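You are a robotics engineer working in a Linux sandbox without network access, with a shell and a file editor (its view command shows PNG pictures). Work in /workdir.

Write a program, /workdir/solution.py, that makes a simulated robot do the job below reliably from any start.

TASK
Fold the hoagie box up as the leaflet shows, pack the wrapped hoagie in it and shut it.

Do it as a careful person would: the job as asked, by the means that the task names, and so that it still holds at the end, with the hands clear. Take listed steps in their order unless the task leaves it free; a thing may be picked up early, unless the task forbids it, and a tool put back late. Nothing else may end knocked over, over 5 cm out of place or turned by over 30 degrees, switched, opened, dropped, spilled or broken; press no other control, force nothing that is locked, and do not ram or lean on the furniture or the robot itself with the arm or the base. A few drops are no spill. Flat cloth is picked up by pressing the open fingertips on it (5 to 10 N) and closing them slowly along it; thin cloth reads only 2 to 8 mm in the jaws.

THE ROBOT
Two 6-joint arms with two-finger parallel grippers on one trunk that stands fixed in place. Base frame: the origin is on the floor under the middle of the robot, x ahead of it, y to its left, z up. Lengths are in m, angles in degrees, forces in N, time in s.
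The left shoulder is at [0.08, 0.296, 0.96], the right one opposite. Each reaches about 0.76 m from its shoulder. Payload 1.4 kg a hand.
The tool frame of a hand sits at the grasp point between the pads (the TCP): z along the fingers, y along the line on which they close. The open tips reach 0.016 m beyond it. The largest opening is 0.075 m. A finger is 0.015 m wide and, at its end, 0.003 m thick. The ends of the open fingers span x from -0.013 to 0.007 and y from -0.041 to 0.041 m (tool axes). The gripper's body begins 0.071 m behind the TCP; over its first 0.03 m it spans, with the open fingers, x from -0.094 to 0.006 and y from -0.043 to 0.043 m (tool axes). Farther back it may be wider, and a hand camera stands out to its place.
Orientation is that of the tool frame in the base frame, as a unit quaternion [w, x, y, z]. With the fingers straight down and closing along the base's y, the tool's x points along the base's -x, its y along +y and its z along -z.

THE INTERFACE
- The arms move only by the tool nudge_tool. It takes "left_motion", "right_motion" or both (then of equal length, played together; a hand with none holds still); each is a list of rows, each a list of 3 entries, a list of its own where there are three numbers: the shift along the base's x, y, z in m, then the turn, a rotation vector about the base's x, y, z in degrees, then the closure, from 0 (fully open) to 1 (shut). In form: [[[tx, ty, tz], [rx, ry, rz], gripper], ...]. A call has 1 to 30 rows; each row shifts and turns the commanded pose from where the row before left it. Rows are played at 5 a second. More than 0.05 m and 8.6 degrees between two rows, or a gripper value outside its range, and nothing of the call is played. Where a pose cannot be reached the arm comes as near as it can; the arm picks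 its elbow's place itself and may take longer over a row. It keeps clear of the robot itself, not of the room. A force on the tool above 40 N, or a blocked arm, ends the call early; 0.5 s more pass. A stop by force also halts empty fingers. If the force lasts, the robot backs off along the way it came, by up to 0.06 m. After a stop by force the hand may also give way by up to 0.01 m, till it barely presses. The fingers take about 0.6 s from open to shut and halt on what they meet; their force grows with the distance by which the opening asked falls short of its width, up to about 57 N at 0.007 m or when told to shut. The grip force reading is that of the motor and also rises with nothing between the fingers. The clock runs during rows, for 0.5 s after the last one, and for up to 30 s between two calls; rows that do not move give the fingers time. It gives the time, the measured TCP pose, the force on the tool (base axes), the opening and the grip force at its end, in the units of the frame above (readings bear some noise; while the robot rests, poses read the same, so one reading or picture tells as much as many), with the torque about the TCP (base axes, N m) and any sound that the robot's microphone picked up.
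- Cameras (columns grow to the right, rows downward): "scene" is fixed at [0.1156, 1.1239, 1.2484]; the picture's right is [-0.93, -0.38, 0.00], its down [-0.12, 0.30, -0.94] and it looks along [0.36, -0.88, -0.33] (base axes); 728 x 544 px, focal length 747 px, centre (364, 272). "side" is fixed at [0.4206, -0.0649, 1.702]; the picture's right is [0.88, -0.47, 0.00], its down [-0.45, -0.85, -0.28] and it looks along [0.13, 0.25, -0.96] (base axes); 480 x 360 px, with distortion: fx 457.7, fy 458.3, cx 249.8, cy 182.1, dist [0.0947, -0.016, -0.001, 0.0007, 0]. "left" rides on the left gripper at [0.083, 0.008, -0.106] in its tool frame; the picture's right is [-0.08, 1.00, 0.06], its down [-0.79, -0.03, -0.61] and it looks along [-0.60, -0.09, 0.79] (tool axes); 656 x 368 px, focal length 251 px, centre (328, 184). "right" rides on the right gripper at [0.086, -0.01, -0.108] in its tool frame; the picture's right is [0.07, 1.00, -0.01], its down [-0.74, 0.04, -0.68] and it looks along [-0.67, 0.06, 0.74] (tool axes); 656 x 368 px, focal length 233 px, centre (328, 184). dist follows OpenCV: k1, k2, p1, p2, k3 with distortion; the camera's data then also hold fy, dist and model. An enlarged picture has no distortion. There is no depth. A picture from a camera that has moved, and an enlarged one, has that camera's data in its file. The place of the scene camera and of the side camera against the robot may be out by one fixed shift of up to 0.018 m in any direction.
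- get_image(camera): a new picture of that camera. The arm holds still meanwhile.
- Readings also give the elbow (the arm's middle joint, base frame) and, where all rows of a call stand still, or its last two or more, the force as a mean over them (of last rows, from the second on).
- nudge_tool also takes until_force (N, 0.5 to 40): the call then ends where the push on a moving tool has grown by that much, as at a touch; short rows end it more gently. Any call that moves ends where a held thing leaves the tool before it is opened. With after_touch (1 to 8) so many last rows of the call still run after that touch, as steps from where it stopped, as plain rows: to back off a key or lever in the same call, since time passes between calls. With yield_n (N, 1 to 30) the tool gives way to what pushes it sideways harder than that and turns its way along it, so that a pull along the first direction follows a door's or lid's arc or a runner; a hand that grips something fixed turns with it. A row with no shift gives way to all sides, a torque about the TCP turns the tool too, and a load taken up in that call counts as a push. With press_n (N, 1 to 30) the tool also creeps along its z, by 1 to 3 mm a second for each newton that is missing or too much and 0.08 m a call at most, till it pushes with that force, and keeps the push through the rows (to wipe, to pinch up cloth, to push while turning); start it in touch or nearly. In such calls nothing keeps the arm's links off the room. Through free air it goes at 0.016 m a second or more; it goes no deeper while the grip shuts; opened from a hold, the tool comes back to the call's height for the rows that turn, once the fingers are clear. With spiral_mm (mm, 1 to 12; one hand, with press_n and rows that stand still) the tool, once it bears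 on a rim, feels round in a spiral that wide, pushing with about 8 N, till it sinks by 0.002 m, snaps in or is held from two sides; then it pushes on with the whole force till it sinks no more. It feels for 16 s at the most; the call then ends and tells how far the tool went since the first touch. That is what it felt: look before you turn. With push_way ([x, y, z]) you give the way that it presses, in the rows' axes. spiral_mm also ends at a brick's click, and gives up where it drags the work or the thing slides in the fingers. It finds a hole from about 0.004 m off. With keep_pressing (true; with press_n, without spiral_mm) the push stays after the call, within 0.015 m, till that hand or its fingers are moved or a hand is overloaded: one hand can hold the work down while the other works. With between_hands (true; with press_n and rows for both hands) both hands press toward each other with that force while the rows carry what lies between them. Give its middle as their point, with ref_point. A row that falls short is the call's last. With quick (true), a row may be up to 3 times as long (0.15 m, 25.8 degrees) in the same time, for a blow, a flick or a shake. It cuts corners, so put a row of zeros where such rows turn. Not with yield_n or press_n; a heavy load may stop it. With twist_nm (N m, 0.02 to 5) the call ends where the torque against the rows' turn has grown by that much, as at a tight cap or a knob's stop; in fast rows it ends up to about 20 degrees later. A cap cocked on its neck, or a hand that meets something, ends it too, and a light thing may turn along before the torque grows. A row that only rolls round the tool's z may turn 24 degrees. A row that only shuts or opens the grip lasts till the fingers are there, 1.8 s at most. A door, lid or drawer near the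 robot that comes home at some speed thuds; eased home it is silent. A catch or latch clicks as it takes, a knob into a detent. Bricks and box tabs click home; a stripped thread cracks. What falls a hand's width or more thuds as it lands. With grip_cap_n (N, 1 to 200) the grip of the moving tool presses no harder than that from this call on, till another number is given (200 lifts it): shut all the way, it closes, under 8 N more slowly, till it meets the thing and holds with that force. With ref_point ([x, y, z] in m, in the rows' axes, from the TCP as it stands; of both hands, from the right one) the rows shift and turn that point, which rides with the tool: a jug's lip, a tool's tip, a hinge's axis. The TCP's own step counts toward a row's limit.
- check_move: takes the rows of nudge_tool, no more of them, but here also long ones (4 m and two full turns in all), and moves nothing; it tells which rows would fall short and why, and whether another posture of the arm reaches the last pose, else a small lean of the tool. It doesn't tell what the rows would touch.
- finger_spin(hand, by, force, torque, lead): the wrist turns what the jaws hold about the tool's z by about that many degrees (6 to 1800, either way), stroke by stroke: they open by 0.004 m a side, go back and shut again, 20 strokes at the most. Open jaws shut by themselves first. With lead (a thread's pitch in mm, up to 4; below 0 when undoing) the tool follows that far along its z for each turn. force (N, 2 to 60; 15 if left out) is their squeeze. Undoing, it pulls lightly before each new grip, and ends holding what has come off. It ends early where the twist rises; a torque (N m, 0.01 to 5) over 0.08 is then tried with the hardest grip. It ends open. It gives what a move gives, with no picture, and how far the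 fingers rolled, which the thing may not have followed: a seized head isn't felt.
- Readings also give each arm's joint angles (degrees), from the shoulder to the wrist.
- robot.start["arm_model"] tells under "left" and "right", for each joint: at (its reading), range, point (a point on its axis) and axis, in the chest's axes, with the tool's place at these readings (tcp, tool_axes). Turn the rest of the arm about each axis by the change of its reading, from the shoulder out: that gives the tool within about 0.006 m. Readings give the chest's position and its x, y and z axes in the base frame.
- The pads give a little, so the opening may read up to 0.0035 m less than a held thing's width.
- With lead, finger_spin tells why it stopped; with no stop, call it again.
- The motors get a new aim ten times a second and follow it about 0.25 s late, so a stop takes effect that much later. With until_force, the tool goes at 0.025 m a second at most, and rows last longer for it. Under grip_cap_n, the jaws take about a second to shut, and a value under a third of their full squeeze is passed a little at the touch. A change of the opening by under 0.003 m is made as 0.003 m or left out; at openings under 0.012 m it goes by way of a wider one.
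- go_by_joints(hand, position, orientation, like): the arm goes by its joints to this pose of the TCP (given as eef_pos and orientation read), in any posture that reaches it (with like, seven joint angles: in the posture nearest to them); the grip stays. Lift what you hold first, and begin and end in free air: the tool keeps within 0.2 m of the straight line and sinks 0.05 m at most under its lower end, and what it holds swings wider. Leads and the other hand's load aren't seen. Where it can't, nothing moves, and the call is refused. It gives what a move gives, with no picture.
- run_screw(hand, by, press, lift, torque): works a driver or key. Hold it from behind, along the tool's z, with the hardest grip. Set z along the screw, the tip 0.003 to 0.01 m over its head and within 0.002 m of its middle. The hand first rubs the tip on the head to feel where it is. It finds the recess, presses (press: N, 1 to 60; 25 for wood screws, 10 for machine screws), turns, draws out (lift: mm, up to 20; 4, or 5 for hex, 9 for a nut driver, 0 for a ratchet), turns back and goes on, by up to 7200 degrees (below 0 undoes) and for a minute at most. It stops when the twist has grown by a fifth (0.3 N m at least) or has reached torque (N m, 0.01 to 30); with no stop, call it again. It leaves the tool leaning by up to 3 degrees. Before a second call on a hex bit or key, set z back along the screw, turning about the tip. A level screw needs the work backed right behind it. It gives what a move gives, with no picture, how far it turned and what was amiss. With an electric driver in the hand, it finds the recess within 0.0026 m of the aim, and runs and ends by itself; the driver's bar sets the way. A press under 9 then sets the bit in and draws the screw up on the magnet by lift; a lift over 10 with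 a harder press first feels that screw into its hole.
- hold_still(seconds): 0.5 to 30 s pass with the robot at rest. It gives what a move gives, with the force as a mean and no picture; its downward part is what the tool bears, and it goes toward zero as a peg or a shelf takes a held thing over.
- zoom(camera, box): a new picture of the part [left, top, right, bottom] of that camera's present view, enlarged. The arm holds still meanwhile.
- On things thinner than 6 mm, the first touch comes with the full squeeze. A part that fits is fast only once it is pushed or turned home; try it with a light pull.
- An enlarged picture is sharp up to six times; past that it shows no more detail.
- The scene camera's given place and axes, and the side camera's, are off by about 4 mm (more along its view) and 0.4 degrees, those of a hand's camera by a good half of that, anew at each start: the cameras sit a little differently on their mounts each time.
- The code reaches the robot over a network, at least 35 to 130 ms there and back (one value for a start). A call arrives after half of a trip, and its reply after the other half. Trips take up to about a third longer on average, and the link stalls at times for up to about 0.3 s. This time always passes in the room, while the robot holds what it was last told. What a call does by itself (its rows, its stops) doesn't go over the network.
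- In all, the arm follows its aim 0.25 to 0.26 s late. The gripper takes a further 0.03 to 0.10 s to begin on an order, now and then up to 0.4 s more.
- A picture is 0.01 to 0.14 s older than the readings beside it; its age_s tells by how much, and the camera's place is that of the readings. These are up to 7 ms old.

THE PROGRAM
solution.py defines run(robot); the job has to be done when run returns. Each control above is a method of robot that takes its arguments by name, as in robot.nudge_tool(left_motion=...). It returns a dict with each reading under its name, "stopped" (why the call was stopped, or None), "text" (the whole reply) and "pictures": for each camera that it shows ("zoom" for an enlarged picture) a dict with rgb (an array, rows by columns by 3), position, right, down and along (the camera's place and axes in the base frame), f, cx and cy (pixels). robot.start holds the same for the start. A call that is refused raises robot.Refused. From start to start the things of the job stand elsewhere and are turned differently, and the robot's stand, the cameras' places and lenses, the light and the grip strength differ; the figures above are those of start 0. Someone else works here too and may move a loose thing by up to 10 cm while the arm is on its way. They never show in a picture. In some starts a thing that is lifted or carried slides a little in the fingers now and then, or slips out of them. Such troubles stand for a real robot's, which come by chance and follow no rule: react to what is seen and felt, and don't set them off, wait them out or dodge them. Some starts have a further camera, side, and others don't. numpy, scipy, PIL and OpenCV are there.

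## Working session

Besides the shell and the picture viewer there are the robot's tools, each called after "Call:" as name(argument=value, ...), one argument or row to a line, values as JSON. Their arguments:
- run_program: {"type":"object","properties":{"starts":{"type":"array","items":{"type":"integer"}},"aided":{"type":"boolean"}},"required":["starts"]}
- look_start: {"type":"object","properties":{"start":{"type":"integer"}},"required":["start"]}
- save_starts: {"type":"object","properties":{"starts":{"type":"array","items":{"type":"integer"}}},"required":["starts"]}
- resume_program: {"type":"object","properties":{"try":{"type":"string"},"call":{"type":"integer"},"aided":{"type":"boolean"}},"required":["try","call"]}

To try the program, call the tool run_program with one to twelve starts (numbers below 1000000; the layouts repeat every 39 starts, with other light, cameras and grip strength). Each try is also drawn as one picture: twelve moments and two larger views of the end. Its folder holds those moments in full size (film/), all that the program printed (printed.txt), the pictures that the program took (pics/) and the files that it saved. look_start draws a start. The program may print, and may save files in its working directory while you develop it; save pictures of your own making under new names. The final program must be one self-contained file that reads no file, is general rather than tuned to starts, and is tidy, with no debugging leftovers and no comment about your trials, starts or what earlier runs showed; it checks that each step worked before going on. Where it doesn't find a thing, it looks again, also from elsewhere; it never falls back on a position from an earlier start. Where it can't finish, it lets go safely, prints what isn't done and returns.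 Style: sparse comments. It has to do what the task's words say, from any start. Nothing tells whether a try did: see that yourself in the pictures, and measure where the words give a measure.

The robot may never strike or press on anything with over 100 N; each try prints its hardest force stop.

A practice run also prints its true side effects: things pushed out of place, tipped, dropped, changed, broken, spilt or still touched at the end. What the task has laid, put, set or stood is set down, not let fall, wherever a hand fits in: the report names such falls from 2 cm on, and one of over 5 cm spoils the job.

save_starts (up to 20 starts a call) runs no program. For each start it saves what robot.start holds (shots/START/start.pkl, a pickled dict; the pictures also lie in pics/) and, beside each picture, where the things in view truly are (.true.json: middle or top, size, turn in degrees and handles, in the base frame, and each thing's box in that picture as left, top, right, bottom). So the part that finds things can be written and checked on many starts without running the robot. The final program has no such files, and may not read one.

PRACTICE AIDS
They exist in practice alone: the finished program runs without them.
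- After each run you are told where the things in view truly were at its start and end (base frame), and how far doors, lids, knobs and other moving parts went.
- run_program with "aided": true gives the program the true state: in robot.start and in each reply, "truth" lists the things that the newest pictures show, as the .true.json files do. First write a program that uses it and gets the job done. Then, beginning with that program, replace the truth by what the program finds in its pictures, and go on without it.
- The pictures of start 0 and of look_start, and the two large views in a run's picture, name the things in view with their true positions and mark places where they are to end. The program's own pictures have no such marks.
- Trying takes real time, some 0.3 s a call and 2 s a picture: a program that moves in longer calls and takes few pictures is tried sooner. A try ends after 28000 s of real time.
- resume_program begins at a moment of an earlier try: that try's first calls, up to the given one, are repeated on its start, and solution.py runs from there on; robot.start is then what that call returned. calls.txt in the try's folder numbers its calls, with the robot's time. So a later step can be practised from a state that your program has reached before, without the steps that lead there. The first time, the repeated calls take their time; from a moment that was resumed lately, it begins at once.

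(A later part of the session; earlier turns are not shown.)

```bash
cd /workdir && wc src/*.py && sed -n 1,420p src/e_job.py
```

```text
  135   676  4881 src/a_geo.py
   70   472  2926 src/b_arm.py
  245  1778 13575 src/c_vis.py
  274  1530 12675 src/d_rig.py
  893  5219 39305 src/e_job.py
 1617  9675 73362 total


# ---------------------------------------------------------------- finding the things

SURVEY = [Pose(p, hand(*lean)) for p, lean in (
    ((-50, 115, 110), (-20, -20, 0)), ((-40, 130, 80), (-40, -20, -90)), ((40, 150, 110), (0, -50, -90)),
    ((0, 160, 95), (-10, -58, 0)), ((0, 150, 110), (-30, -45, 60)), ((-30, 230, 90), (8, -20, 85)),
    ((-20, 130, 85), (-30, 0, 0)), ((-50, 120, 90), (0, -20, -90)), ((-65, 165, 140), (0, -12, -50)))]


def find_blank(rig):
    for attempt in range(4):
        found = [(view, *sweep(view, rig.mean[:N_BOX], 210, 54)) for view in map(rig.view, ('left', 'scene'))]
        start = np.r_[max(found, key=lambda f: f[2])[1], rig.mean[N_BOX:]]
        for view, state, _ in found:
            start[ERRORS[view.name]][6:9] = start[:3] - state[:3]
        if np.linalg.norm(found[0][1] - found[1][1]) < 80:
            best = fit([f[0] for f in found], rig.mean, rig.cov, start)
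            if all(fit([f[0]], best.mean, best.cov, best.mean).edges_found > .36 for f in found):
                rig.mean, rig.cov, rig.table = best.mean, best.cov, best.mean[2]
                return
        spot = 400, np.clip(start[1], 0, 150) - 20 * attempt, 0
        rig.move({s: [rig.over(s, spot, shifted(WATCH, (0, 0, 20 * attempt + 30)))] for s in HAND})
    raise Failed('the flat box was not found')


def find_edge(rig):
    edge = table_edge(rig.views, rig.mean[:N_BOX])
    if edge and (not rig.edge or abs(edge[0] - rig.edge[0]) < 8 and abs(edge[1] - rig.edge[1]) < 2):
        rig.edge = edge


def survey(rig):
    """Find the blank and the table's edge, and learn the arms' errors by viewing the blank in many postures."""
    find_blank(rig)
    spot = np.clip(rig['x'], 390, 430), np.clip(rig['y'], 0, 130), 0
    for pose in SURVEY:
        rig.move({s: [rig.over(s, spot, pose)] for s in HAND})
        rig.look({'x': (None, .3), 'y': (None, .3), 'yaw': (None, .1)})
    for nearer in (30, 60, 90):
        find_edge(rig)
        if rig.edge:
            return
        rig.move({s: [rig.over(s, spot, shifted(WATCH, (-nearer, 0, 40)))] for s in HAND})
        rig.look()
    raise Failed('the edge of the table was not found')


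def edge_x(rig, y):
    return rig.edge[0] - y * np.tan(np.radians(rig.edge[1]))


def bending_spot(rig):
    return max(420, edge_x(rig, 60) + 70), 60, 0


def work_spot(rig):
    return max(400, edge_x(rig, 10) + 70), 10, 0


# ---------------------------------------------------------------- the hoagie

def see_hoagie(rig, about):
    """The hoagie's x, y and yaw, counted so that it points away from the right arm."""
    views = [rig.view(name, vec(*about[:2], rig.table + 30), 250) for name in CAMERAS[rig.flat:]]
    spot = find_hoagie(views, rig.mean[:N_BOX], rig.table + 23)
    if spot is not None:
        least = np.degrees(np.arctan2(spot[1] + 300, spot[0] - 60)) - 75
        spot[2] = least + (spot[2] - least) % 180
    return spot


def seek_hoagie(rig, about=None):
    spot = None if about is None else see_hoagie(rig, about)
    for x, y in ((480, -190), (430, -300), (480, -100), (330, -250)):
        if spot is None:
            rig.go(-1, rig.over(-1, (x, y, 10), Pose((0, 0, 170), hand(-20, 0, 0), 75)))
            spot = see_hoagie(rig, (x + 120, y + 60))
    if spot is None:
        raise Failed('the hoagie was not found')
    return spot


def hoagie_grasp(rig, spot):
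    """The reachable grasp nearest to the middle of the hoagie, in the hoagie's axes."""
    ways = product((0, 10, 25, 45, 60, 75), (22, 28, 35, 40), (0, 6, -6, 12, -12, 17, -17), (0, 10, -10))
    for along, lean, roll, spin in sorted(ways, key=lambda w: np.abs(w) @ (1, 1, 5, 4)):
        pose = Pose(vec(2 - along, 0, max(7, 3 + .65 * abs(roll))), Rz(spin) @ Rx(roll) @ hand(-lean, 0, 0), 75)
        origin, axes, mirror = rig.frame(-1, spot)
        R = axes @ pose.R @ mirror
        if np.allclose(reachable(-1, origin + axes @ pose.p, R), R):
            return pose
    raise Failed('the hoagie is out of reach')


def take_hoagie(rig, spot, gap=75):
    """Look at the hoagie from just above it and grasp it gently. Gives the grasp, in the hoagie's axes."""
    for _ in range(6):
        rig.go(-1, rig.over(-1, spot, shifted(hoagie_grasp(rig, spot), (-25, 0, 88))), grip_cap_n=200)
        spot, before = seek_hoagie(rig, spot), spot
        if np.linalg.norm(spot - before) < 15:
            grasp = gaping(hoagie_grasp(rig, spot), gap)
            rig.reach(-1, rig.over(-1, spot, shifted(grasp, (0, 0, 60))), step=20)
            rig.reach(-1, rig.over(-1, spot, grasp), rounds=2, limit=10)
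            rig.grip(-1, 0, grip_cap_n=6)
            rig.wait(1)
            rig.carrying = 35 < rig.opening(-1) < 64
            if rig.carrying:
                return gaping(grasp, 0)
            leave_hoagie(rig, gap)
    raise Failed('the hoagie could not be grasped')


def leave_hoagie(rig, gap=72):
    here, rig.carrying = gaping(rig.at(-1), gap), False
    rig.go(-1, here, grip_cap_n=200)
    rig.go(-1, shifted(here, (0, 0, 55)), backed(shifted(here, (0, 0, 55)), 40))


def slide_hoagie(rig, spot, *goals):
    grasp = shifted(take_hoagie(rig, spot), (0, 0, 3))
    with suppress(Slipped):
        rig.reach(-1, *(rig.over(-1, goal, grasp) for goal in goals), step=15, rounds=2)
    leave_hoagie(rig)
    return seek_hoagie(rig, goals[-1])


def clear_the_way(rig):
    """Slide the hoagie over the table to where it is out of the way and easy to reach."""
    spot, x = seek_hoagie(rig), work_spot(rig)[0]
    for _ in range(5):
        corners = np.array(list(product((-88, 88), (-25, 25), (0,)))) @ Rz(spot[2]).T + spot
        if corners[:, 0].min() > x + 112 and corners[:, 1].max() < -115 and spot[0] < x + 250:
            rig.go(-1, rig.over(-1, (430, -170, 0), Pose((0, 0, 140), hand(-10, 0, -30))))
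            return
        spot = slide_hoagie(rig, spot, (x + 220, np.clip(spot[1], -230, -190), 10))
    raise Failed('the hoagie could not be moved out of the way')


# ---------------------------------------------------------------- getting hold of the flat blank

def drag(rig, goal):
    """Slide the blank with one fingertip of each hand."""
    tips = {}
    for s in HAND:
        origin, axes, _ = rig.frame(s)
        for p in (vec(0, 140, 3), vec(83, 135, 3), vec(170, 130, 3)):
            x, y, _ = origin + axes @ p
            tips[s] = Pose(p, Rz(-s * rig['yaw']) @ hand(0, -8, -70))
            if x > edge_x(rig, y) + 25:
                break
    start = rig.mean[[0, 1, 5]]
    rig.move({s: [shifted(tip, (0, 0, 60))] for s, tip in tips.items()})
    rig.look()
    if np.linalg.norm(rig.mean[[0, 1, 5]] - start) > 15:
        return
    rig.steer({s: [shifted(tip, (0, 0, 9))] for s, tip in tips.items()}, 20, 2)
    rig.steer({s: [pushing(tip, 0, 0, -4)] for s, tip in tips.items()}, 6, 1)
    ways = {}
    for s, tip in tips.items():
        here = rig.at(s)
        path = [rig.over(s, spot, here).p for spot in np.linspace(rig.mean[[0, 1, 5]], goal, 4)]
        ways[s] = [Pose(b, tip.R, 0, 2 * unit(b - a) - 4 * UP) for a, b in zip(path, path[1:])]
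    rig.steer(ways)
    rig.move({s: [shifted(rig.at(s), (0, 0, up)) for up in (5, 60)] for s in HAND})
    rig.look(moved_to(goal))


def moved_to(spot, spread=10):
    return {'x': (spot[0], spread), 'y': (spot[1], spread), 'yaw': (spot[2], spread / 2.5)}


def slide_to_edge(rig):
    for attempt in range(7):
        goal = vec(edge_x(rig, 60) + 61, 60, rig.edge[1])
        if (abs(rig.mean[[0, 1, 5]] - goal) < vec(4, 25, 2.5) * (1 + attempt / 8)).all():
            return
        drag(rig, goal)
        find_edge(rig)
    raise Failed('the blank could not be slid to the edge of the table')


def wing_grip(spin, bend):
    c, s = cs(bend)
    return Pose(vec(176, 104.8 + 26 * c, 1.5 + 26 * s), Rx(bend) @ Rz(spin) @ hand(0, -90, 0))


def back_turned(pose, angle):
    return turned(pose, (52.5, 0, 1.5), Ry(-angle))


def take_blank(rig):
    """Press the overhanging front wall down, so that the lid rises, and pinch the lid's left wing."""
    rig.look()
    for _ in range(3):
        slide_to_edge(rig)
        spin = np.interp(rig['x'], (250, 450), (6, 24))
        lever = np.interp(rig['x'], (225, 275), (22, 38))
        press = Pose(vec(edge_x(rig, rig['y']) - rig['x'] - lever, 30, 3), hand(np.interp(rig['x'], (225, 340), (47, 10)), 0, -90))
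        jaws = [Pose(vec(176, 130, z) + k * Rz(spin)[:, 1], wing_grip(spin, 32).R, 52) for k, z in ((80, 40), (60, 8), (0, -3))]
        rig.move({1: [turned(pose, (-61, 0, 0), Ry(-14)) for pose in jaws[:2]], -1: [shifted(press, (100, 0, 70)), shifted(press, (25, 0, 18))]})
        rig.reach(-1, shifted(press, (10, 0, 6)), rounds=2)
        rig.flat = False
        for slope in (.22, .32, .42):
            rig.reach(-1, pushing(shifted(press, (0, 0, -slope * lever)), 0, 0, -60 / lever), step=5)
            rig.look({'pitch': (-13, 6), 'roll': (0, 1)}, resting=press.p[0] + lever)
            if rig['pitch'] < -10:
                break
        if rig['pitch'] < -9:
            rig.reach(1, *(rig.on(1, 'lid', pose) for pose in jaws[1:]), step=15, rounds=2)
            if not rig.pinch(1):
                rig.go(1, *(rig.on(1, 'lid', pose) for pose in jaws[::-1]))
        rig.go(-1, shifted(press, (20, 0, 15)), shifted(press, (100, 0, 70)))
        if rig.opening(1) < 5:
            return
        rig.look()
    raise Failed('the blank could not be picked up')


# ---------------------------------------------------------------- the back and front walls

BASE_HOLD = Pose(vec(-36, 15, 4), hand(-46, -20, -95))


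def lid_push(angle, moment=0, r=92, v=98, spin=22, gap=None):
    """A fingertip behind the lid, while lid and back wall are in line at this angle."""
    c, s = cs(angle)
    gap = np.interp(angle, (130, 178), (6, 1)) if gap is None else gap
    R = Rz(spin * np.interp(angle, (20, 90, 120), (1, .2, 0))) @ hand(0, -np.interp(angle, (45, 90, 150), (60, 55, 48)), 0)
    return Pose(vec(52.5 + r * c + gap * s, v, 1.5 + r * s - gap * c), R, 0, vec(-s, 0, c) * moment / r)


def hard_push(angle, moment=0):
    c, s = cs(angle)
    gap = np.interp(angle, (110, 170), (7, 2))
    R = Rz(np.interp(angle, (70, 110), (-10, 5))) @ hand(0, -np.interp(angle, (90, 150), (55, 35)), 0)
    return Pose(vec(52.5 + 68 * c + gap * s, 75, 1.5 + 68 * s - gap * c), R, 0, vec(-s, 0, c) * moment / 68)


def hold_base(rig):
    rig.reach(-1, shifted(BASE_HOLD, (0, 0, 70)), shifted(BASE_HOLD, (0, 0, 16)), step=20)
    rig.reach(-1, BASE_HOLD, pushing(BASE_HOLD, 0, 0, -16), step=8, rounds=1)


def start_back_wall(rig):
    """Carry the blank onto the table by its wing, hold the base down and bend the back crease a first time."""
    grip = wing_grip(np.interp(rig['x'], (250, 450), (6, 24)), 50)
    spot = bending_spot(rig)
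    rig.go(1, back_turned(grip, 22))
    rig.reach(1, rig.over(1, spot, back_turned(grip, 22)), rig.over(1, spot, back_turned(grip, 14)), step=20)
    rig.go(-1, rig.over(-1, spot, shifted(BASE_HOLD, (0, 0, 70))))
    rig.look({**moved_to(spot), 'pitch': (-2, 3), 'roll': (1, 2), ('wing', 1): (50, 6)}, resting=-113)
    if not rig.pinches(1):
        raise Failed('the blank slipped out of the fingers')
    hold_base(rig)
    here = rig.at(1)
    rig.go(1, *(pushing(back_turned(here, a), *Ry(-14 - a) @ (0, 0, 2.4)) for a in (10, 22, 34, 45)), step=15)
    rig.wait(2)
    rig.go(1, back_turned(here, 25), back_turned(here, 6), step=15)
    rig.grip(1, 38)
    rig.go(1, backed(rig.at(1), 55))
    rig.look({'back': (21, 6), ('wing', 1): (30, 8)})


def fold_back_wall(rig):
    """Card springs back by almost half, so the wall is folded nearly flat to make it stay upright."""
    if rig['back'] + .6 * rig['lid'] < 10:
        take_blank(rig)
        start_back_wall(rig)
    else:
        hold_base(rig)
    for _ in range(5):
        now = rig['back']
        if now + .6 * rig['lid'] < 10:
            raise Failed('the back wall fell flat again')
        if now > 88:
            break
        if now < 55:
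            rig.go(1, lid_push(now + 20, v=200), lid_push(max(now - 10, 9), r=80, v=180))
            rig.reach(1, lid_push(max(now - 10, 8)), rounds=2, step=20)
            rig.go(1, *(lid_push(a, 300) for a in np.linspace(now, 133, 9)), step=20)
            rig.go(1, *(lid_push(a, 4.7 * max(a - 72, 0)) for a in np.linspace(120, 60, 5)), hard_push(55), step=20)
            rig.look({'back': (71, 10), ('wing', 1): (None, 8)})
            continue
        rig.go(1, hard_push(now - 14))
        rig.go(1, *(hard_push(a, 300 * (a - now) / (137 - now)) for a in np.linspace(now + 3, 135, 5)), step=12)
        for angle, moment in ((142, 600), (148, 900), (152, 1200), (154, 1500), (156, 1800), (158, 2100)):
            rig.go(1, hard_push(angle, moment), step=8)
            if rig.at(1).p[2] < 30:
                break
        rig.wait(8)
        rig.go(1, hard_push(145, 400), *(hard_push(a, 5 * max(a - 92, 0)) for a in (130, 110, 90, 68)), step=10)
        rig.look({'back': (94, 8), 'lid': (-13, 8), ('back ear', 1): (-38, 15), ('back ear', -1): (-38, 15)})
    else:
        raise Failed('the back wall does not stay up')
    rig.go(1, Pose((90, 185, 75), hand(-8, -55, 0)), Pose((0, 230, 130), hand(-8, -40, 0)))
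    here = rig.at(-1)
    rig.go(-1, shifted(here, (0, 0, 2)), shifted(here, (0, 0, 60)))


def front_grip(rig, s, pitch, changes=()):
    pose = rig.on(s, 'front', Pose(vec(-88.5, 45, 1.5), DOWN), changes)
    return pose._replace(R=hand(pitch - 90, -20, -90))


def holding(rig, s, push=22, front=88, roll=0, pitch=0):
    """The hand that pinches the front wall, with the wall at this angle and the other end of the box raised."""
    if not rig.pinches(s):
        raise Failed('the front wall slipped out of the fingers')
    pose = rig.on(s, 'front', rig.hold, {**LEVEL, 'front': front})
    pose = turned(turned(pose, (52.5, 0, 0), Ry(pitch)), (0, 180, 0), Rx(-roll))
    return pushing(pose, 0, 0, -push)


def rock_back(rig):
    """Tip the box back by its lid with the left hand, so that the flat front wall comes off the table."""
    def finger(angle, r, v=0):
        c, s = cs(angle)
        return Pose(vec(52.5 + r * c - 5 * s, v, r * s + 5 * c), hand(-25, -30, -90))

    if (abs(rig.mean[[0, 1, 5]] - bending_spot(rig)) > (25, 50, 12)).any():
        drag(rig, bending_spot(rig))
    tip = rig.on(1, 'tuck', Pose(vec(250, 0, 1.5), DOWN)).p
    slope = np.degrees(np.arctan2(tip[2], tip[0] - 52.5))
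    rig.move({1: [finger(slope + 25, 220, 170), finger(slope + 12, 200)],
              -1: [gaping(backed(front_grip(rig, -1, 50, {'pitch': 18, 'z': 16}), 85), 66)]})
    for by in (0, 17, 33), (39,), (45,):
        rig.go(1, *(finger(slope - a, 200 - a / 3) for a in by), step=12)
        spot = rig.mean[[0, 1, 5]]
        rig.look({**moved_to(spot + (4, 0, 0)), 'pitch': (1.5 * by[-1] - 33, 7), 'back': (82, 6)},
                 {**moved_to(spot + (20 * len(by), 0, 0), 25), 'back': (84, 6)}, resting=75)
        if rig['pitch'] > 11 or rig['x'] > spot[0] + 45:
            break
    return rig['pitch'] > 9


def stop_rocking(rig):
    here = rig.at(1)
    rig.go(1, shifted(here, (-50, 0, 75)), here._replace(p=(20, 170, 230)), WATCH)


def take_front(rig, s):
    for _ in range(4):
        tipped = rig['front'] + rig['pitch'] < 14
        if tipped and not rock_back(rig):
            stop_rocking(rig)
            rig.look()
            continue
        slope = rig['front'] + rig['pitch']
        grip = gaping(front_grip(rig, s, max(slope, 50)), 66 if slope < 35 else 36)
        rig.go(s, backed(grip, 60))
        rig.reach(s, grip, step=15, rounds=2)
        held = rig.pinch(s)
        if tipped:
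            stop_rocking(rig)
        if held:
            break
        rig.go(s, grip, backed(grip, 70))
        rig.watch(s)
        rig.look({'front': (None, 10)})
    else:
        raise Failed('the front wall could not be pinched')
    if slope < 80:
        stages = ((12, 60, 3), (4, 72, 3)) * int(slope < 35) + ((0, 85, 5), (0, 92, 10))
        rig.go(s, *(pushing(front_grip(rig, s, a, {'roll': 0, 'pitch': p, 'z': .9 * p, 'front': a - p}), 0, 0, -n)
                    for p, a, n in stages), step=12)
    rig.look({'front': (87, 5), 'back': (None, 6)})
    (R, t), here = rig.panel(s, 'front'), rig.at(s)
    rig.holder, rig.hold = s, Pose((here.p - t) @ R, R.T @ here.R)
    spot = work_spot(rig)
    if (abs(rig.mean[[0, 1, 5]] - spot) > (15, 20, 5)).any():
        lifted = shifted(holding(rig, s, 0), (0, 0, 3))
        rig.go(s, lifted)
        rig.reach(s, rig.over(s, spot, lifted), step=15)
        rig.go(s, rig.over(s, spot, holding(rig, s)), step=10)
        rig.look({**moved_to(spot), 'front': (88, 4)})
    else:
        rig.go(s, holding(rig, s), step=10)
        rig.look({'front': (88, 4)})


def leave_front(rig):
    s, rest = rig.holder, 88 if rig.fixed else 68
    rig.go(s, *(holding(rig, s, n, a) for n, a in ((3, 88), (2, 44 + rest / 2), (0, rest))), step=15)
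    rig.grip(s, 34)
    rig.holder = 0
    rig.go(s, backed(rig.at(s), 60))
    rig.watch(s)
    rig.look({'front': (rest, 6)})


def hold_with(rig, s):
    """Have the left hand (1), the right hand (-1) or neither (0) hold the box by its front wall."""
    if rig.holder not in (0, s):
        leave_front(rig)
    if rig.holder != s:
        take_front(rig, s)


# ---------------------------------------------------------------- the ears and the side walls

def fold_ear(rig, s, name):
    w = 1 if name == 'back ear' else -1
    first, then = (hand(-25, -45, 60), hand(-42, -45, 60)) if w > 0 else [hand(8, -20, 90)] * 2

    def at(inward, out, R, push=(0, 0), z=32):
        return Pose(vec(w * (52.5 + 30 * cs(rig[name[:-4]])[0] - inward), 112.4 + out, z), R, 0, (-w * push[0], push[1], 0))

    for attempt in range(4):
        if rig[name, s] > 70:
            return
        if w > 0:
            rig.go(s, Pose((-20, 210, 110), hand(-10, -40, 50)), at(30, 95, first, z=70), at(-42, 85, first), at(-48, 32, first))
        else:
            rig.go(s, at(-22, 60, first, z=90), at(-22, 34, first))
        rig.reach(s, at(0, 28, first, (1.8, 0)), at(19, 20, then, (1.3, -1.2)))
        rig.trim[s] /= 2
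        rig.reach(s, at(24, 0, then, (0, -3)))
        rig.reach(s, at(22, -21 - 3 * attempt, then, (-1, -2.5), z=23 - 8 * w))
        rig.wait(3)
```

```bash
cd /workdir && sed -n 420,893p src/e_job.py
```

```text
        rig.wait(3)
        rig.go(s, at(28, 0, then, (0, -1)), at(28, 22, then), backed(at(28, 25, then), 70), step=15)
        rig.watch(s)
        rig.look({(name, s): (80, 12)})
    if rig[name, s] < 62:
        raise Failed(f'the {HAND[s]} {name} does not stay in')


def flatten_wing(rig, s):
    """The wing by which the blank was carried would stand in the way of the side wall."""
    def grip(bend, gap=0):
        pose = turned(Pose(vec(172.5, 132.8, 1.5), Ry(90) @ hand(0, -45, 90), gap), (0, 104.8, 1.5), Rx(bend))
        return rig.on(s, 'lid', pose)

    for attempt in range(3):
        bend = rig['wing', s]
        if bend < 8:
            return
        rig.go(s, Pose((-10, 185, 135), hand(-15, -35, 90)), backed(grip(bend, 52), 50))
        rig.reach(s, grip(bend, 52), step=20, rounds=2)
        if rig.pinch(s):
            rig.go(s, grip(5), grip(-14 - 6 * attempt))
            rig.wait(2)
            rig.go(s, grip(-4))
        rig.grip(s, 52)
        rig.go(s, backed(rig.at(s), 50), Pose((-20, 195, 140), hand(-10, -30, 60)))
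        rig.watch(s)
        rig.look({('wing', s): (0, 12), 'lid': (None, 5)})


def spoke(angle):
    return vec(0, *cs(angle))


def side_grip(angle, gap=0, moment=0):
    R = Rx(angle - 90) @ hand(np.interp(angle, (20, 70), (0, -30)), 0, 0)
    return Pose(vec(-20, 115.7, 1.5) + 106 * spoke(angle), R, gap, spoke(angle + 90) * moment / 106)


def side_push(outer, inner=0, moment=150):
    """One jaw behind the inner wall. As that rolls over, the jaws open so that the other stays behind the outer wall."""
    tip = (vec(-15, 115.7, 1.5) + 61.1 * spoke(outer) + 6.7 * spoke(outer + min(inner, 90))
           + 40 * spoke(outer + inner) - 4 * spoke(outer + inner + 90))
    R = hand(np.interp(outer, (20, 60), (0, -32)), -np.interp(outer + inner, (30, 90, 180, 270), (58, 42, 18, 0)), 0)
    gap = np.clip((np.interp(inner, (110, 150), (128, 120)) - tip[1]) / R[1, 1], 0, 75) if inner else 0
    return Pose(tip + R[:, 1] * gap / 2, R, gap, spoke(outer + inner + 90) * moment / (40 if inner else 108))


def start_side_wall(rig, s):
    """Raise this end of the box, pinch the side wall's end and bend it, so that it stays off the table."""
    R = Rz(12) @ Rx(36 - 90) @ DOWN
    end = Pose(vec(-20, 220, 1.5), DOWN)
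    for roll in (7, 10, 13):
        rig.move({s: [Pose((-20, 250, 100), R, 52)] * (roll == 7) + [Pose((-30, 285, 45), R, 52)], -s: [holding(rig, -s, -1, 88, roll, 4)]})
        rig.look({'roll': (s * (roll - 2), 3), 'pitch': (3, 3), 'z': (2.5 * roll, 8)})
        tip = rig.on(s, ('inner', s), end).p
        if tip[2] > 28:
            break
    rig.reach(s, Pose(vec(tip[0], tip[1] + 8, max(tip[2] - 4, 28)), R, 52), Pose(tip + (0, 0, 3), R, 52), step=15, rounds=2)
    if rig.pinch(s):
        rig.move({s: [side_grip(30, 0, 150)], -s: [holding(rig, -s, 3)]}, step=8)
        rig.go(-s, holding(rig, -s), step=10)
        rig.go(s, side_grip(50, 0, 150), side_grip(75, 0, 150), step=15)
        rig.wait(2)
        rig.go(s, side_grip(45))
        rig.grip(s, 45)
        rig.go(s, backed(side_grip(45, 45), 45))
        rig.look({('outer', s): (33, 10), ('top', s): (3, 6), ('inner', s): (3, 6)})
    else:
        rig.move({s: [Pose((-30, 285, 55), R, 52)], -s: [holding(rig, -s, 0, 88, roll), holding(rig, -s)]}, step=12)
        rig.look()


def right_back_wall(rig, s):
    """Where the back wall leans out, its ear stands too high for the side wall to roll over."""
    behind = rig['back'] + .6 * rig['lid'] - 12
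    way = [lid_push(95, 0, 140, 200), lid_push(behind, 0, 140, 195), lid_push(behind, 0, 140, 98)]
    rig.go(s, *way)
    rig.reach(s, lid_push(90, 150, 140), rounds=2)
    rig.go(s, lid_push(70, 0, 140), lid_push(70, 0, 140, 195), way[0], WATCH)
    rig.look({'back': (87, 5), 'lid': (None, 5)})


def side_cradle(outer, lean):
    """Open jaws around a side wall that is already curled, the lower one behind the outer wall."""
    R = hand(np.interp(outer, (20, 60), (0, -32)), -lean, 0)
    return Pose(vec(-15, 115.7, 1.5) + 50 * spoke(outer) - 5 * spoke(outer + 90) - 37 * R[:, 1], R, 74, 2.5 * spoke(outer + 90))


def roll_side_wall(rig, s):
    """Sweep the outer wall up and roll the inner wall over the ears."""
    start = max(rig['outer', s] - 16, 10)
    if rig['top', s] + rig['inner', s] < 50:
        under = side_push(min(start, 30), 0, 0)
        rig.go(s, shifted(under, (0, 45, 90)), shifted(under, (0, 45, 10)), under)
        rig.go(s, *(side_push(a) for a in (35, 50, 65, 80, 90)), step=15)
        rig.go(s, *(side_push(90, a) for a in (20, 45, 70, 90, 110, 130, 155)), step=12)
    else:
        under = gaping(side_cradle(start + 6, 64), 74)
        rig.go(s, shifted(under, (0, 50, 60)), shifted(under, (0, 40, 10)), under)
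        rig.go(s, side_cradle(start / 2 + 50, 64), side_cradle(92, 58), side_cradle(92, 35), *(side_push(90, a) for a in (110, 130, 155)), step=12)


def side_shape(s, *angles, spread=3):
    return {(name, s): (a, spread) for name, a in zip(('outer', 'top', 'inner', 'front ear', 'back ear'), angles)}


def lock_side_wall(rig, s):
    """Squeeze and stroke the rolled wall until its tabs catch in their slots, then press them home from above."""
    jaws = Pose(vec(-12, 112, 28), hand(-27, 0, 0), 10)
    low = shifted(jaws, (0, 0, -14))
    for _ in range(4):
        rig.go(s, jaws)
        rig.reach(s, pushing(low, 0, 0, -6), step=5, rounds=2)
        rig.go(s, gaping(low, 6.5))
        rig.go(s, low, jaws, step=5)
        rig.reach(s, pushing(low, 0, 0, -6), step=5, rounds=2)
        top = Pose(vec(-15, rig.at(s).p[1] - 2, 65), jaws.R, 3.5)
        rig.go(s, gaping(low, 14), gaping(shifted(jaws, (0, 8, -6)), 40), step=5)
        rig.look(side_shape(s, 90, 76, 104, 90, 90), side_shape(s, 68, 65, 100, 85, 85))
        if 'click' in rig.heard or rig['outer', s] > 84:
            break
    rig.go(s, gaping(shifted(top, (0, 8, 18)), 40))
    for across, push in ((0, 12), (-3, 16), (3, 20)):
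        if 'click' not in rig.heard and rig['outer', s] > 84:
            rig.reach(s, shifted(top, (0, across, 9)))
            rig.reach(s, shifted(top, (0, across, 0)), pushing(shifted(top, (0, across, 0)), 0, 0, -push), step=6, rounds=1)
            rig.go(s, shifted(top, (0, across, 20)))
    rig.watch(s)
    rig.look(side_shape(s, 90, 80, 100, 90, 90), side_shape(s, 48, 46, 61, 84, 84))
    return 'click' in rig.heard and rig['outer', s] > 80


def fold_side_wall(rig, s):
    for _ in range(6):
        if rig['outer', s] < 18:
            start_side_wall(rig, s)
            continue
        if rig['back'] < 87:
            right_back_wall(rig, s)
        if rig['outer', s] < 80:
            rig.heard = ''
        roll_side_wall(rig, s)
        if lock_side_wall(rig, s):
            rig.fixed.update(side_shape(s, 90, 80, 99, 90, 90, spread=1), front=(90, 1.5), back=(90.5, 1.5))
            return
    raise Failed(f'the {HAND[s]} side wall did not click home')


def fold_back_ear(rig, s):
    """The holding hand leans over to the lid meanwhile: if the back wall tipped forward, the ear would jam."""
    flatten_wing(rig, s)
    front = 106
    for _ in range(4):
        rig.go(-s, holding(rig, -s, front=front), step=10)
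        rig.look({'front': (front + 2, 4), 'back': (None, 5)})
        if rig['back'] < 89:
            break
        front += np.clip((rig['back'] - 86) / 2, 2, 5)
    fold_ear(rig, s, 'back ear')
    rig.go(-s, holding(rig, -s), step=10)
    rig.look({'front': (88, 4), 'back': (90, 4)})


# ---------------------------------------------------------------- packing

def bring_back(rig):
    """Return the box to the work spot if it has been pushed away."""
    if (abs(rig.mean[[0, 1, 5]] - work_spot(rig)) > (35, 45, 12)).any():
        take_front(rig, 1)
        leave_front(rig)


def wrapper_in_hand(rig):
    """The rows of the right camera's picture in which the wrapper's red begins, has its middle and ends."""
    red = rig.view('right').red
    rows = np.nonzero(red[:250, 220:440] > np.median(red) + .4)[0]
    return np.percentile(np.r_[0, rows], (5, 50, 95))


def carried(grasp, u, v, z):
    return shifted(turned(grasp, (0, 0, 0), Rz(-90)), (u, v, z))


def lift_in(rig, grasp):
    """Lift the hoagie over the side wall, unless it sags in the jaws: then put it down again."""
    here, before = rig.at(-1), wrapper_in_hand(rig)
    rig.reach(-1, shifted(here, (0, 0, 20)), carried(grasp, -3, 240, 35), carried(grasp, -3, 228, 90), step=20, rounds=2)
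    if abs(wrapper_in_hand(rig) - before).max() > 42:
        rig.reach(-1, carried(grasp, -3, 245, 35), shifted(here, (0, 0, 8)), rounds=2)
        return
    rig.reach(-1, carried(grasp, -3, 0, 90), step=25, rounds=2)
    rig.reach(-1, carried(grasp, 0, 3, 40), rounds=2)
    rig.reach(-1, carried(grasp, 2, 3, 4), rounds=2)


def pack(rig):
    beside, spot = vec(*work_spot(rig)) + (25, -255, 84), seek_hoagie(rig)
    for attempt in range(12):
        u, v, _ = rig.over(-1, spot, Pose(vec(4, 0, 0), DOWN)).p
        outside = abs(u) > 60 or abs(v) > 115
        if abs(u) < 30 and abs(v) < 9 + attempt:
            rig.watch(-1)
            rig.look()
            return
        if outside and np.linalg.norm(spot - beside) > 40:
            spot = slide_hoagie(rig, spot, *[beside + (90, 0, -40)] * int(u > 150), beside)
            rig.look()
            continue
        if outside:
            bring_back(rig)
        grasp = take_hoagie(rig, spot, 75 if outside else 68)
        with suppress(Slipped):
            if outside:
                lift_in(rig, grasp)
            else:
                rig.reach(-1, shifted(rig.at(-1), (0, 0, 12)), step=8, rounds=2)
                rig.reach(-1, carried(grasp, 0, 3, 12), carried(grasp, 2, 3, 4), rounds=2)
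        leave_hoagie(rig, 66)
        rig.look()
        spot = seek_hoagie(rig, rig.real(-1)[0])
    raise Failed('the hoagie could not be put in the box')


# ---------------------------------------------------------------- the lid

BACKSTOP = Pose(vec(60, 55, 24), Rz(-8) @ hand(0, -56, 0))
LID_HINGE = vec(52.5, 0, 62.6)


def lid_turned(pose, angle):
    return turned(pose, LID_HINGE, Ry(-angle))


def wing_pinch(bend, gap=0):
    pose = Pose(vec(52.5, 130.8, 118.6), hand(0, -52, -90), gap)
    return lid_turned(turned(pose, (52.5, 104.8, 0), Rz(bend)), -5)


def wing_jaws(v, before, gap, push=(0, 0)):
    """Jaws from the side around lid and wing, the front one so far before the lid."""
    return Pose(vec(57.5 - before + gap / 2, v, 112), hand(3, -55, -90), gap, (-push[0], -push[1], 0))


def bend_wing(rig, s):
    rig.go(s, *(pushing(wing_pinch(a), 0, 0, -2) for a in (35, 60, 90, 110, 125)), step=12)
    rig.wait(3)
    rig.go(s, wing_pinch(100), wing_pinch(75))
    rig.grip(s, 30)
    rig.go(s, backed(wing_pinch(75, 30), 45), Pose((10, 165, 135), wing_pinch(45).R, 30), wing_jaws(160, 32, 60))


def squeeze_wings(rig, holds):
    """Squeeze bent wings flat on the lid. A hand for which a pose is given holds the lid there instead."""
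    rig.move({s: [wing_jaws(128, 32, 60)] for s in HAND if s not in holds})
    for way, (inward, down), step in (([wing_jaws(108, 32, 60, (.5, 4)), wing_jaws(86, 28, 60, (-1, 3))], (2.5, 1), 10),
                                      ([wing_jaws(82, 20, 36, (0, 2))], (1.5, 1), 5), ([wing_jaws(82, 8, 10)], (0, 0), 5)):
        rig.move({s: [pushing(holds[s], 0, -inward, -down)] if s in holds else way for s in HAND}, step)


def fold_wings(rig):
    for attempt in range(4):
        bends = {s: rig['wing', s] for s in HAND}
        if min(bends.values()) > 86 - 2 * attempt:
            return
        bring_back(rig)
        flat = [s for s in HAND if bends[s] < 50]
        rig.move({s: [Pose((20, 230, 150), hand(-10, -40, -70), 60),
                      backed(wing_pinch(bends[s], 60), 50) if s in flat else wing_jaws(160, 32, 60)] for s in HAND})
        if flat:
            rig.steer({s: [wing_pinch(bends[s], 60)] for s in flat}, 20, 2)
            if not all([rig.pinch(s) for s in flat]):
                raise Failed('the wings could not be pinched')
            last = flat[-1]
            if -last in flat:
                bend_wing(rig, -last)
            squeeze_wings(rig, {last: wing_pinch(bends[last])})
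            bend_wing(rig, last)
        squeeze_wings(rig, {-s: wing_jaws(82, 8, 10) for s in flat[-1:]})
        rig.wait(4)
        rig.move({s: [wing_jaws(82, 28, 50)] for s in HAND})
        rig.move({s: [wing_jaws(125, 28, 50), wing_jaws(170, 28, 50)] for s in HAND}, 15)
        rig.watch(1, -1)
        rig.look(*({('wing', 1): (a, 10), ('wing', -1): (b, 10), 'lid': (-10, 6)} for a, b in product((96, 62, 10), repeat=2)))
    raise Failed('the wings do not stay folded')


def tuck_pinch(lid, tuck, gap=0, along=32, v=5):
    pose = Pose(vec(52.5, v, 164.1 + along), hand(0, -55, -90), gap)
    return lid_turned(turned(pose, (52.5, 0, 164.1), Ry(-tuck)), lid)


def fold_tuck(rig):
    """A left fingertip behind the box keeps it from sliding, from here on until the lid is shut."""
    bring_back(rig)
    rig.go(1, shifted(BACKSTOP, (22, 140, 70)), shifted(BACKSTOP, (22, 0, 0)))
    for attempt in range(3):
        grip = tuck_pinch(rig['lid'] + 1.45 * (rig['back'] - 90), rig['tuck'], 52, 35)
        rig.go(-1, Pose((40, 190, 230), hand(0, -55, -90), 52), backed(grip, 70))
        rig.steer({1: [shifted(BACKSTOP, (2, 0, 0))], -1: [grip]}, 20)
        if rig.pinch(-1):
            rig.move({1: [pushing(BACKSTOP, -1.5, 0, 0)],
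                      -1: [pushing(tuck_pinch(-5, a), 1, 0, -6) for a in (35, 60, 84 + 6 * attempt)]}, 12)
            rig.wait(3)
            rig.move({1: [shifted(BACKSTOP, (3, 0, 0))], -1: [tuck_pinch(-5, 45)]})
        rig.grip(-1, 30)
        rig.go(-1, backed(rig.at(-1), 60))
        rig.look({'tuck': (44, 12), 'lid': (None, 7)})
        if rig['tuck'] > 36 - 3 * attempt:
            return
    raise Failed('the tuck flap does not stay folded')


def lid_press(angle, moment=0, r=68, gap=70):
    """The rear jaw on the lid."""
    c, s = cs(angle)
    tilt = Ry(np.interp(angle, (66, 85), (-25, 0)))
    tip = vec(52.5 - r * s + 4 * c, -BACKSTOP.p[1], 62.6 + r * c + 4 * s)
    return Pose(tip - tilt[:, 0] * gap / 2, tilt @ hand(0, -24, -90), gap, vec(-c, 0, -s) * moment / r)


def corner_jaws(lid, tuck, gap, push=(0, 0), clear=4.5, along=38):
    """Jaws astride the tuck flap's crease, the front one on the flap."""
    c, s = cs(lid + tuck)
    tilt = Ry(min(88 - lid - tuck / 2, .21 * (lid + tuck) - 28))
    tip = tuck_pinch(lid, tuck, 0, along, -BACKSTOP.p[1]).p + clear * vec(c, 0, s)
    return Pose(tip + tilt[:, 0] * gap / 2, tilt @ hand(0, -24, -90), gap, (push[0], 0, -push[1]))


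def look_at_lid(rig, lid, tuck, spread=7):
    others = ({'lid': (a, 7), 'tuck': (b, 11)} for a, b in product((-5, 15, 35, 55, 72), (42, 75, 108)))
    rig.look({'lid': (lid, spread), 'tuck': (tuck, 1.3 * spread)}, *others)


def tucked(rig):
    return rig['lid'] > 56 and rig['lid'] + rig['tuck'] > 162


def draw_lid(rig, along, over):
    """Draw the lid over with the front jaw on the flap, then bend the flap in against a finger behind the box."""
    lid, tuck = rig['lid'] + 1.4 * (rig['back'] - 90), rig['tuck']
    near = corner_jaws(lid, tuck, 74, (0, 0), 15, along)
    rig.move({1: [shifted(BACKSTOP, (22, 140, 70)), shifted(BACKSTOP, (22, 0, 0))], -1: [shifted(near, (0, 30, 50)), shifted(near, (12, 0, 0))]})
    rig.steer({1: [shifted(BACKSTOP, (2, 0, 0))], -1: [corner_jaws(lid + 3, tuck, 74, (-.5, 0), along=along)]})
    rig.reach(-1, *(corner_jaws(a, tuck + 4 * n, 74, (-1.5, n), along=along) for a, n in ((lid / 2 + over / 2, 1), (over - 2, 2))), rounds=2)
    for tuck, push in ((72, (1, 5)), (90, (2.5, 6.5))):
        rig.steer({1: [pushing(BACKSTOP, -.7 * push[0], 0, 0)], -1: [corner_jaws(over, tuck, 74, push)]}, rounds=2)
    look_at_lid(rig, over + 2, 90)


def let_go_of_lid(rig):
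    rig.grip(-1, 74, grip_cap_n=200)
    rig.move({1: [shifted(BACKSTOP, (20, 0, 0)), shifted(BACKSTOP, (20, 140, 70)), WATCH], -1: [backed(rig.at(-1), 40), backed(rig.at(-1), 130), WATCH]})


def jaw_tip(rig, which):
    """The tip of the right hand's front (-1) or rear (1) jaw."""
    here = rig.at(-1)
    return here.p + which * here.R[:, 1] * rig.opening(-1) / 2


def tuck_in(rig):
    """Close the jaws on lid and flap, so that the flap clears the front wall, and lower it behind that."""
    along = 42
    for _ in range(4):
        over = np.clip(2 * rig['lid'], 26, 40)
        draw_lid(rig, along, over)
        along += np.clip(.6 * (rig['lid'] - over), -5, 5)
        if rig['tuck'] > 72:
            rig.reach(-1, *(corner_jaws(over + 2, a, gap, (2.5, 6.5), along=35) for a, gap in np.linspace((94, 68), (118, 37), 7)), rounds=1, step=3, grip_cap_n=14)
            look_at_lid(rig, over + 5, 118)
        if rig['tuck'] > 103:
            u, _, z = jaw_tip(rig, -1) - LID_HINGE
            angles = np.linspace(8, np.degrees(np.arctan2(z - 3, -u)), 4)
            rig.go(-1, *(pushing(lid_turned(rig.at(-1), a), 3, 0, -6) for a in angles), step=7)
            look_at_lid(rig, 69, 114)
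            if tucked(rig):
                return
        let_go_of_lid(rig)
        look_at_lid(rig, rig['lid'] / 2 - 3, rig['tuck'] / 2 + 5)
        bring_back(rig)
    raise Failed('the tuck flap did not go in behind the front wall')


def push_lid_down(rig):
    """Roll the front jaw out from behind the front wall while the rear one keeps the lid from rising, then push."""
    here = pushing(gaping(rig.at(-1), rig.opening(-1) + 2), 2, 0, -5.5)
    tilt = np.degrees(np.arctan2(here.R[2, 1], here.R[0, 1]))
    rig.go(-1, *(turned(here, jaw_tip(rig, 1), Ry(k * (tilt - 14))) for k in (.5, 1)), step=3, grip_cap_n=200)
    rig.move({1: [BACKSTOP], -1: [lid_press(75, 420, 68, 54)]}, 3)
    rig.go(-1, lid_press(82, 500), lid_press(90, 900), step=5)
    rig.wait(8)
    let_go_of_lid(rig)
    look_at_lid(rig, 91, 89, 3)


def shut_lid(rig):
    """Tuck the flap in, press the lid home at its front edge and look along it from both ends."""
    if not tucked(rig):
        tuck_in(rig)
        push_lid_down(rig)
    for moment in (1000, 1400, 1800):
        if not tucked(rig):
            break
        above = lid_press(rig['lid'] - 6, 0, 86, 0)
        rig.go(-1, backed(above, 60), above)
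        rig.go(-1, lid_press(90, moment, 86, 0), step=5)
        rig.wait(6)
        rig.go(-1, above, backed(above, 60), WATCH)
        rig.move({s: [Pose((0, 235, 60), hand(0, -55, 0))] for s in HAND})
        look_at_lid(rig, 91, 89, 3)
        rig.watch(1, -1)
        if rig['lid'] + rig['back'] > 175:
            return
    raise Failed('the lid does not stay shut')


# ---------------------------------------------------------------- the job

# What is done, the hand that holds the front wall meanwhile, the function and its arguments.
STEPS = [('finding the box', 0, survey),
         ('moving the hoagie aside', 0, clear_the_way),
         ('folding the back wall', 0, fold_back_wall),
         ('folding the front wall', 0, take_front, -1),
         ('folding the left back ear', -1, fold_back_ear, 1),
         ('folding the right back ear', 1, fold_back_ear, -1),
         ('folding the right front ear', 1, fold_ear, -1, 'front ear'),
         ('folding the left front ear', -1, fold_ear, 1, 'front ear'),
         ('folding the left side wall', -1, fold_side_wall, 1),
         ('folding the right side wall', 1, fold_side_wall, -1),
         ('packing the hoagie', 0, pack),
         ('folding the wings', 0, fold_wings),
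         ('folding the tuck flap', 0, fold_tuck),
         ('shutting the lid', 0, shut_lid)]


def let_go(rig):
    """Put down what is held and draw both hands away."""
    if rig.carrying:
        here, rig.carrying = rig.at(-1), False
        rig.go(-1, shifted(here, (0, 0, 14 - here.p[2])), step=8)
    rig.holder, opened = 0, {s: gaping(rig.at(s), min(rig.opening(s) + 28, 75)) for s in HAND}
    rig.move({s: [pose] * 3 for s, pose in opened.items()}, grip_cap_n=200)
    for s in sorted(HAND, key=lambda s: -opened[s].p[2]):
        rig.go(s, backed(opened[s], 60), shifted(backed(opened[s], 60), (0, 50, 40)))
        rig.watch(s)


def perform(rig, holder, step, *args):
    """Do one step; if it goes wrong, let go, look and begin it anew."""
    for attempt in range(3):
        try:
            if attempt:
                let_go(rig)
                if step is not survey:
                    rig.look()
            hold_with(rig, holder)
            return step(rig, *args)
        except Failed:
            if attempt == 2:
                raise


def run(robot):
    rig = Rig(robot)
    for i, (_, *step) in enumerate(STEPS):
        try:
            perform(rig, *step)
        except (Failed, robot.Refused) as reason:
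            with suppress(Failed, robot.Refused):
                let_go(rig)
            print(f"Stopped, as {reason}. Not done: {', '.join(name for name, *_ in STEPS[i:])}.")
            return
    print('The box is folded, packed and shut.')
```

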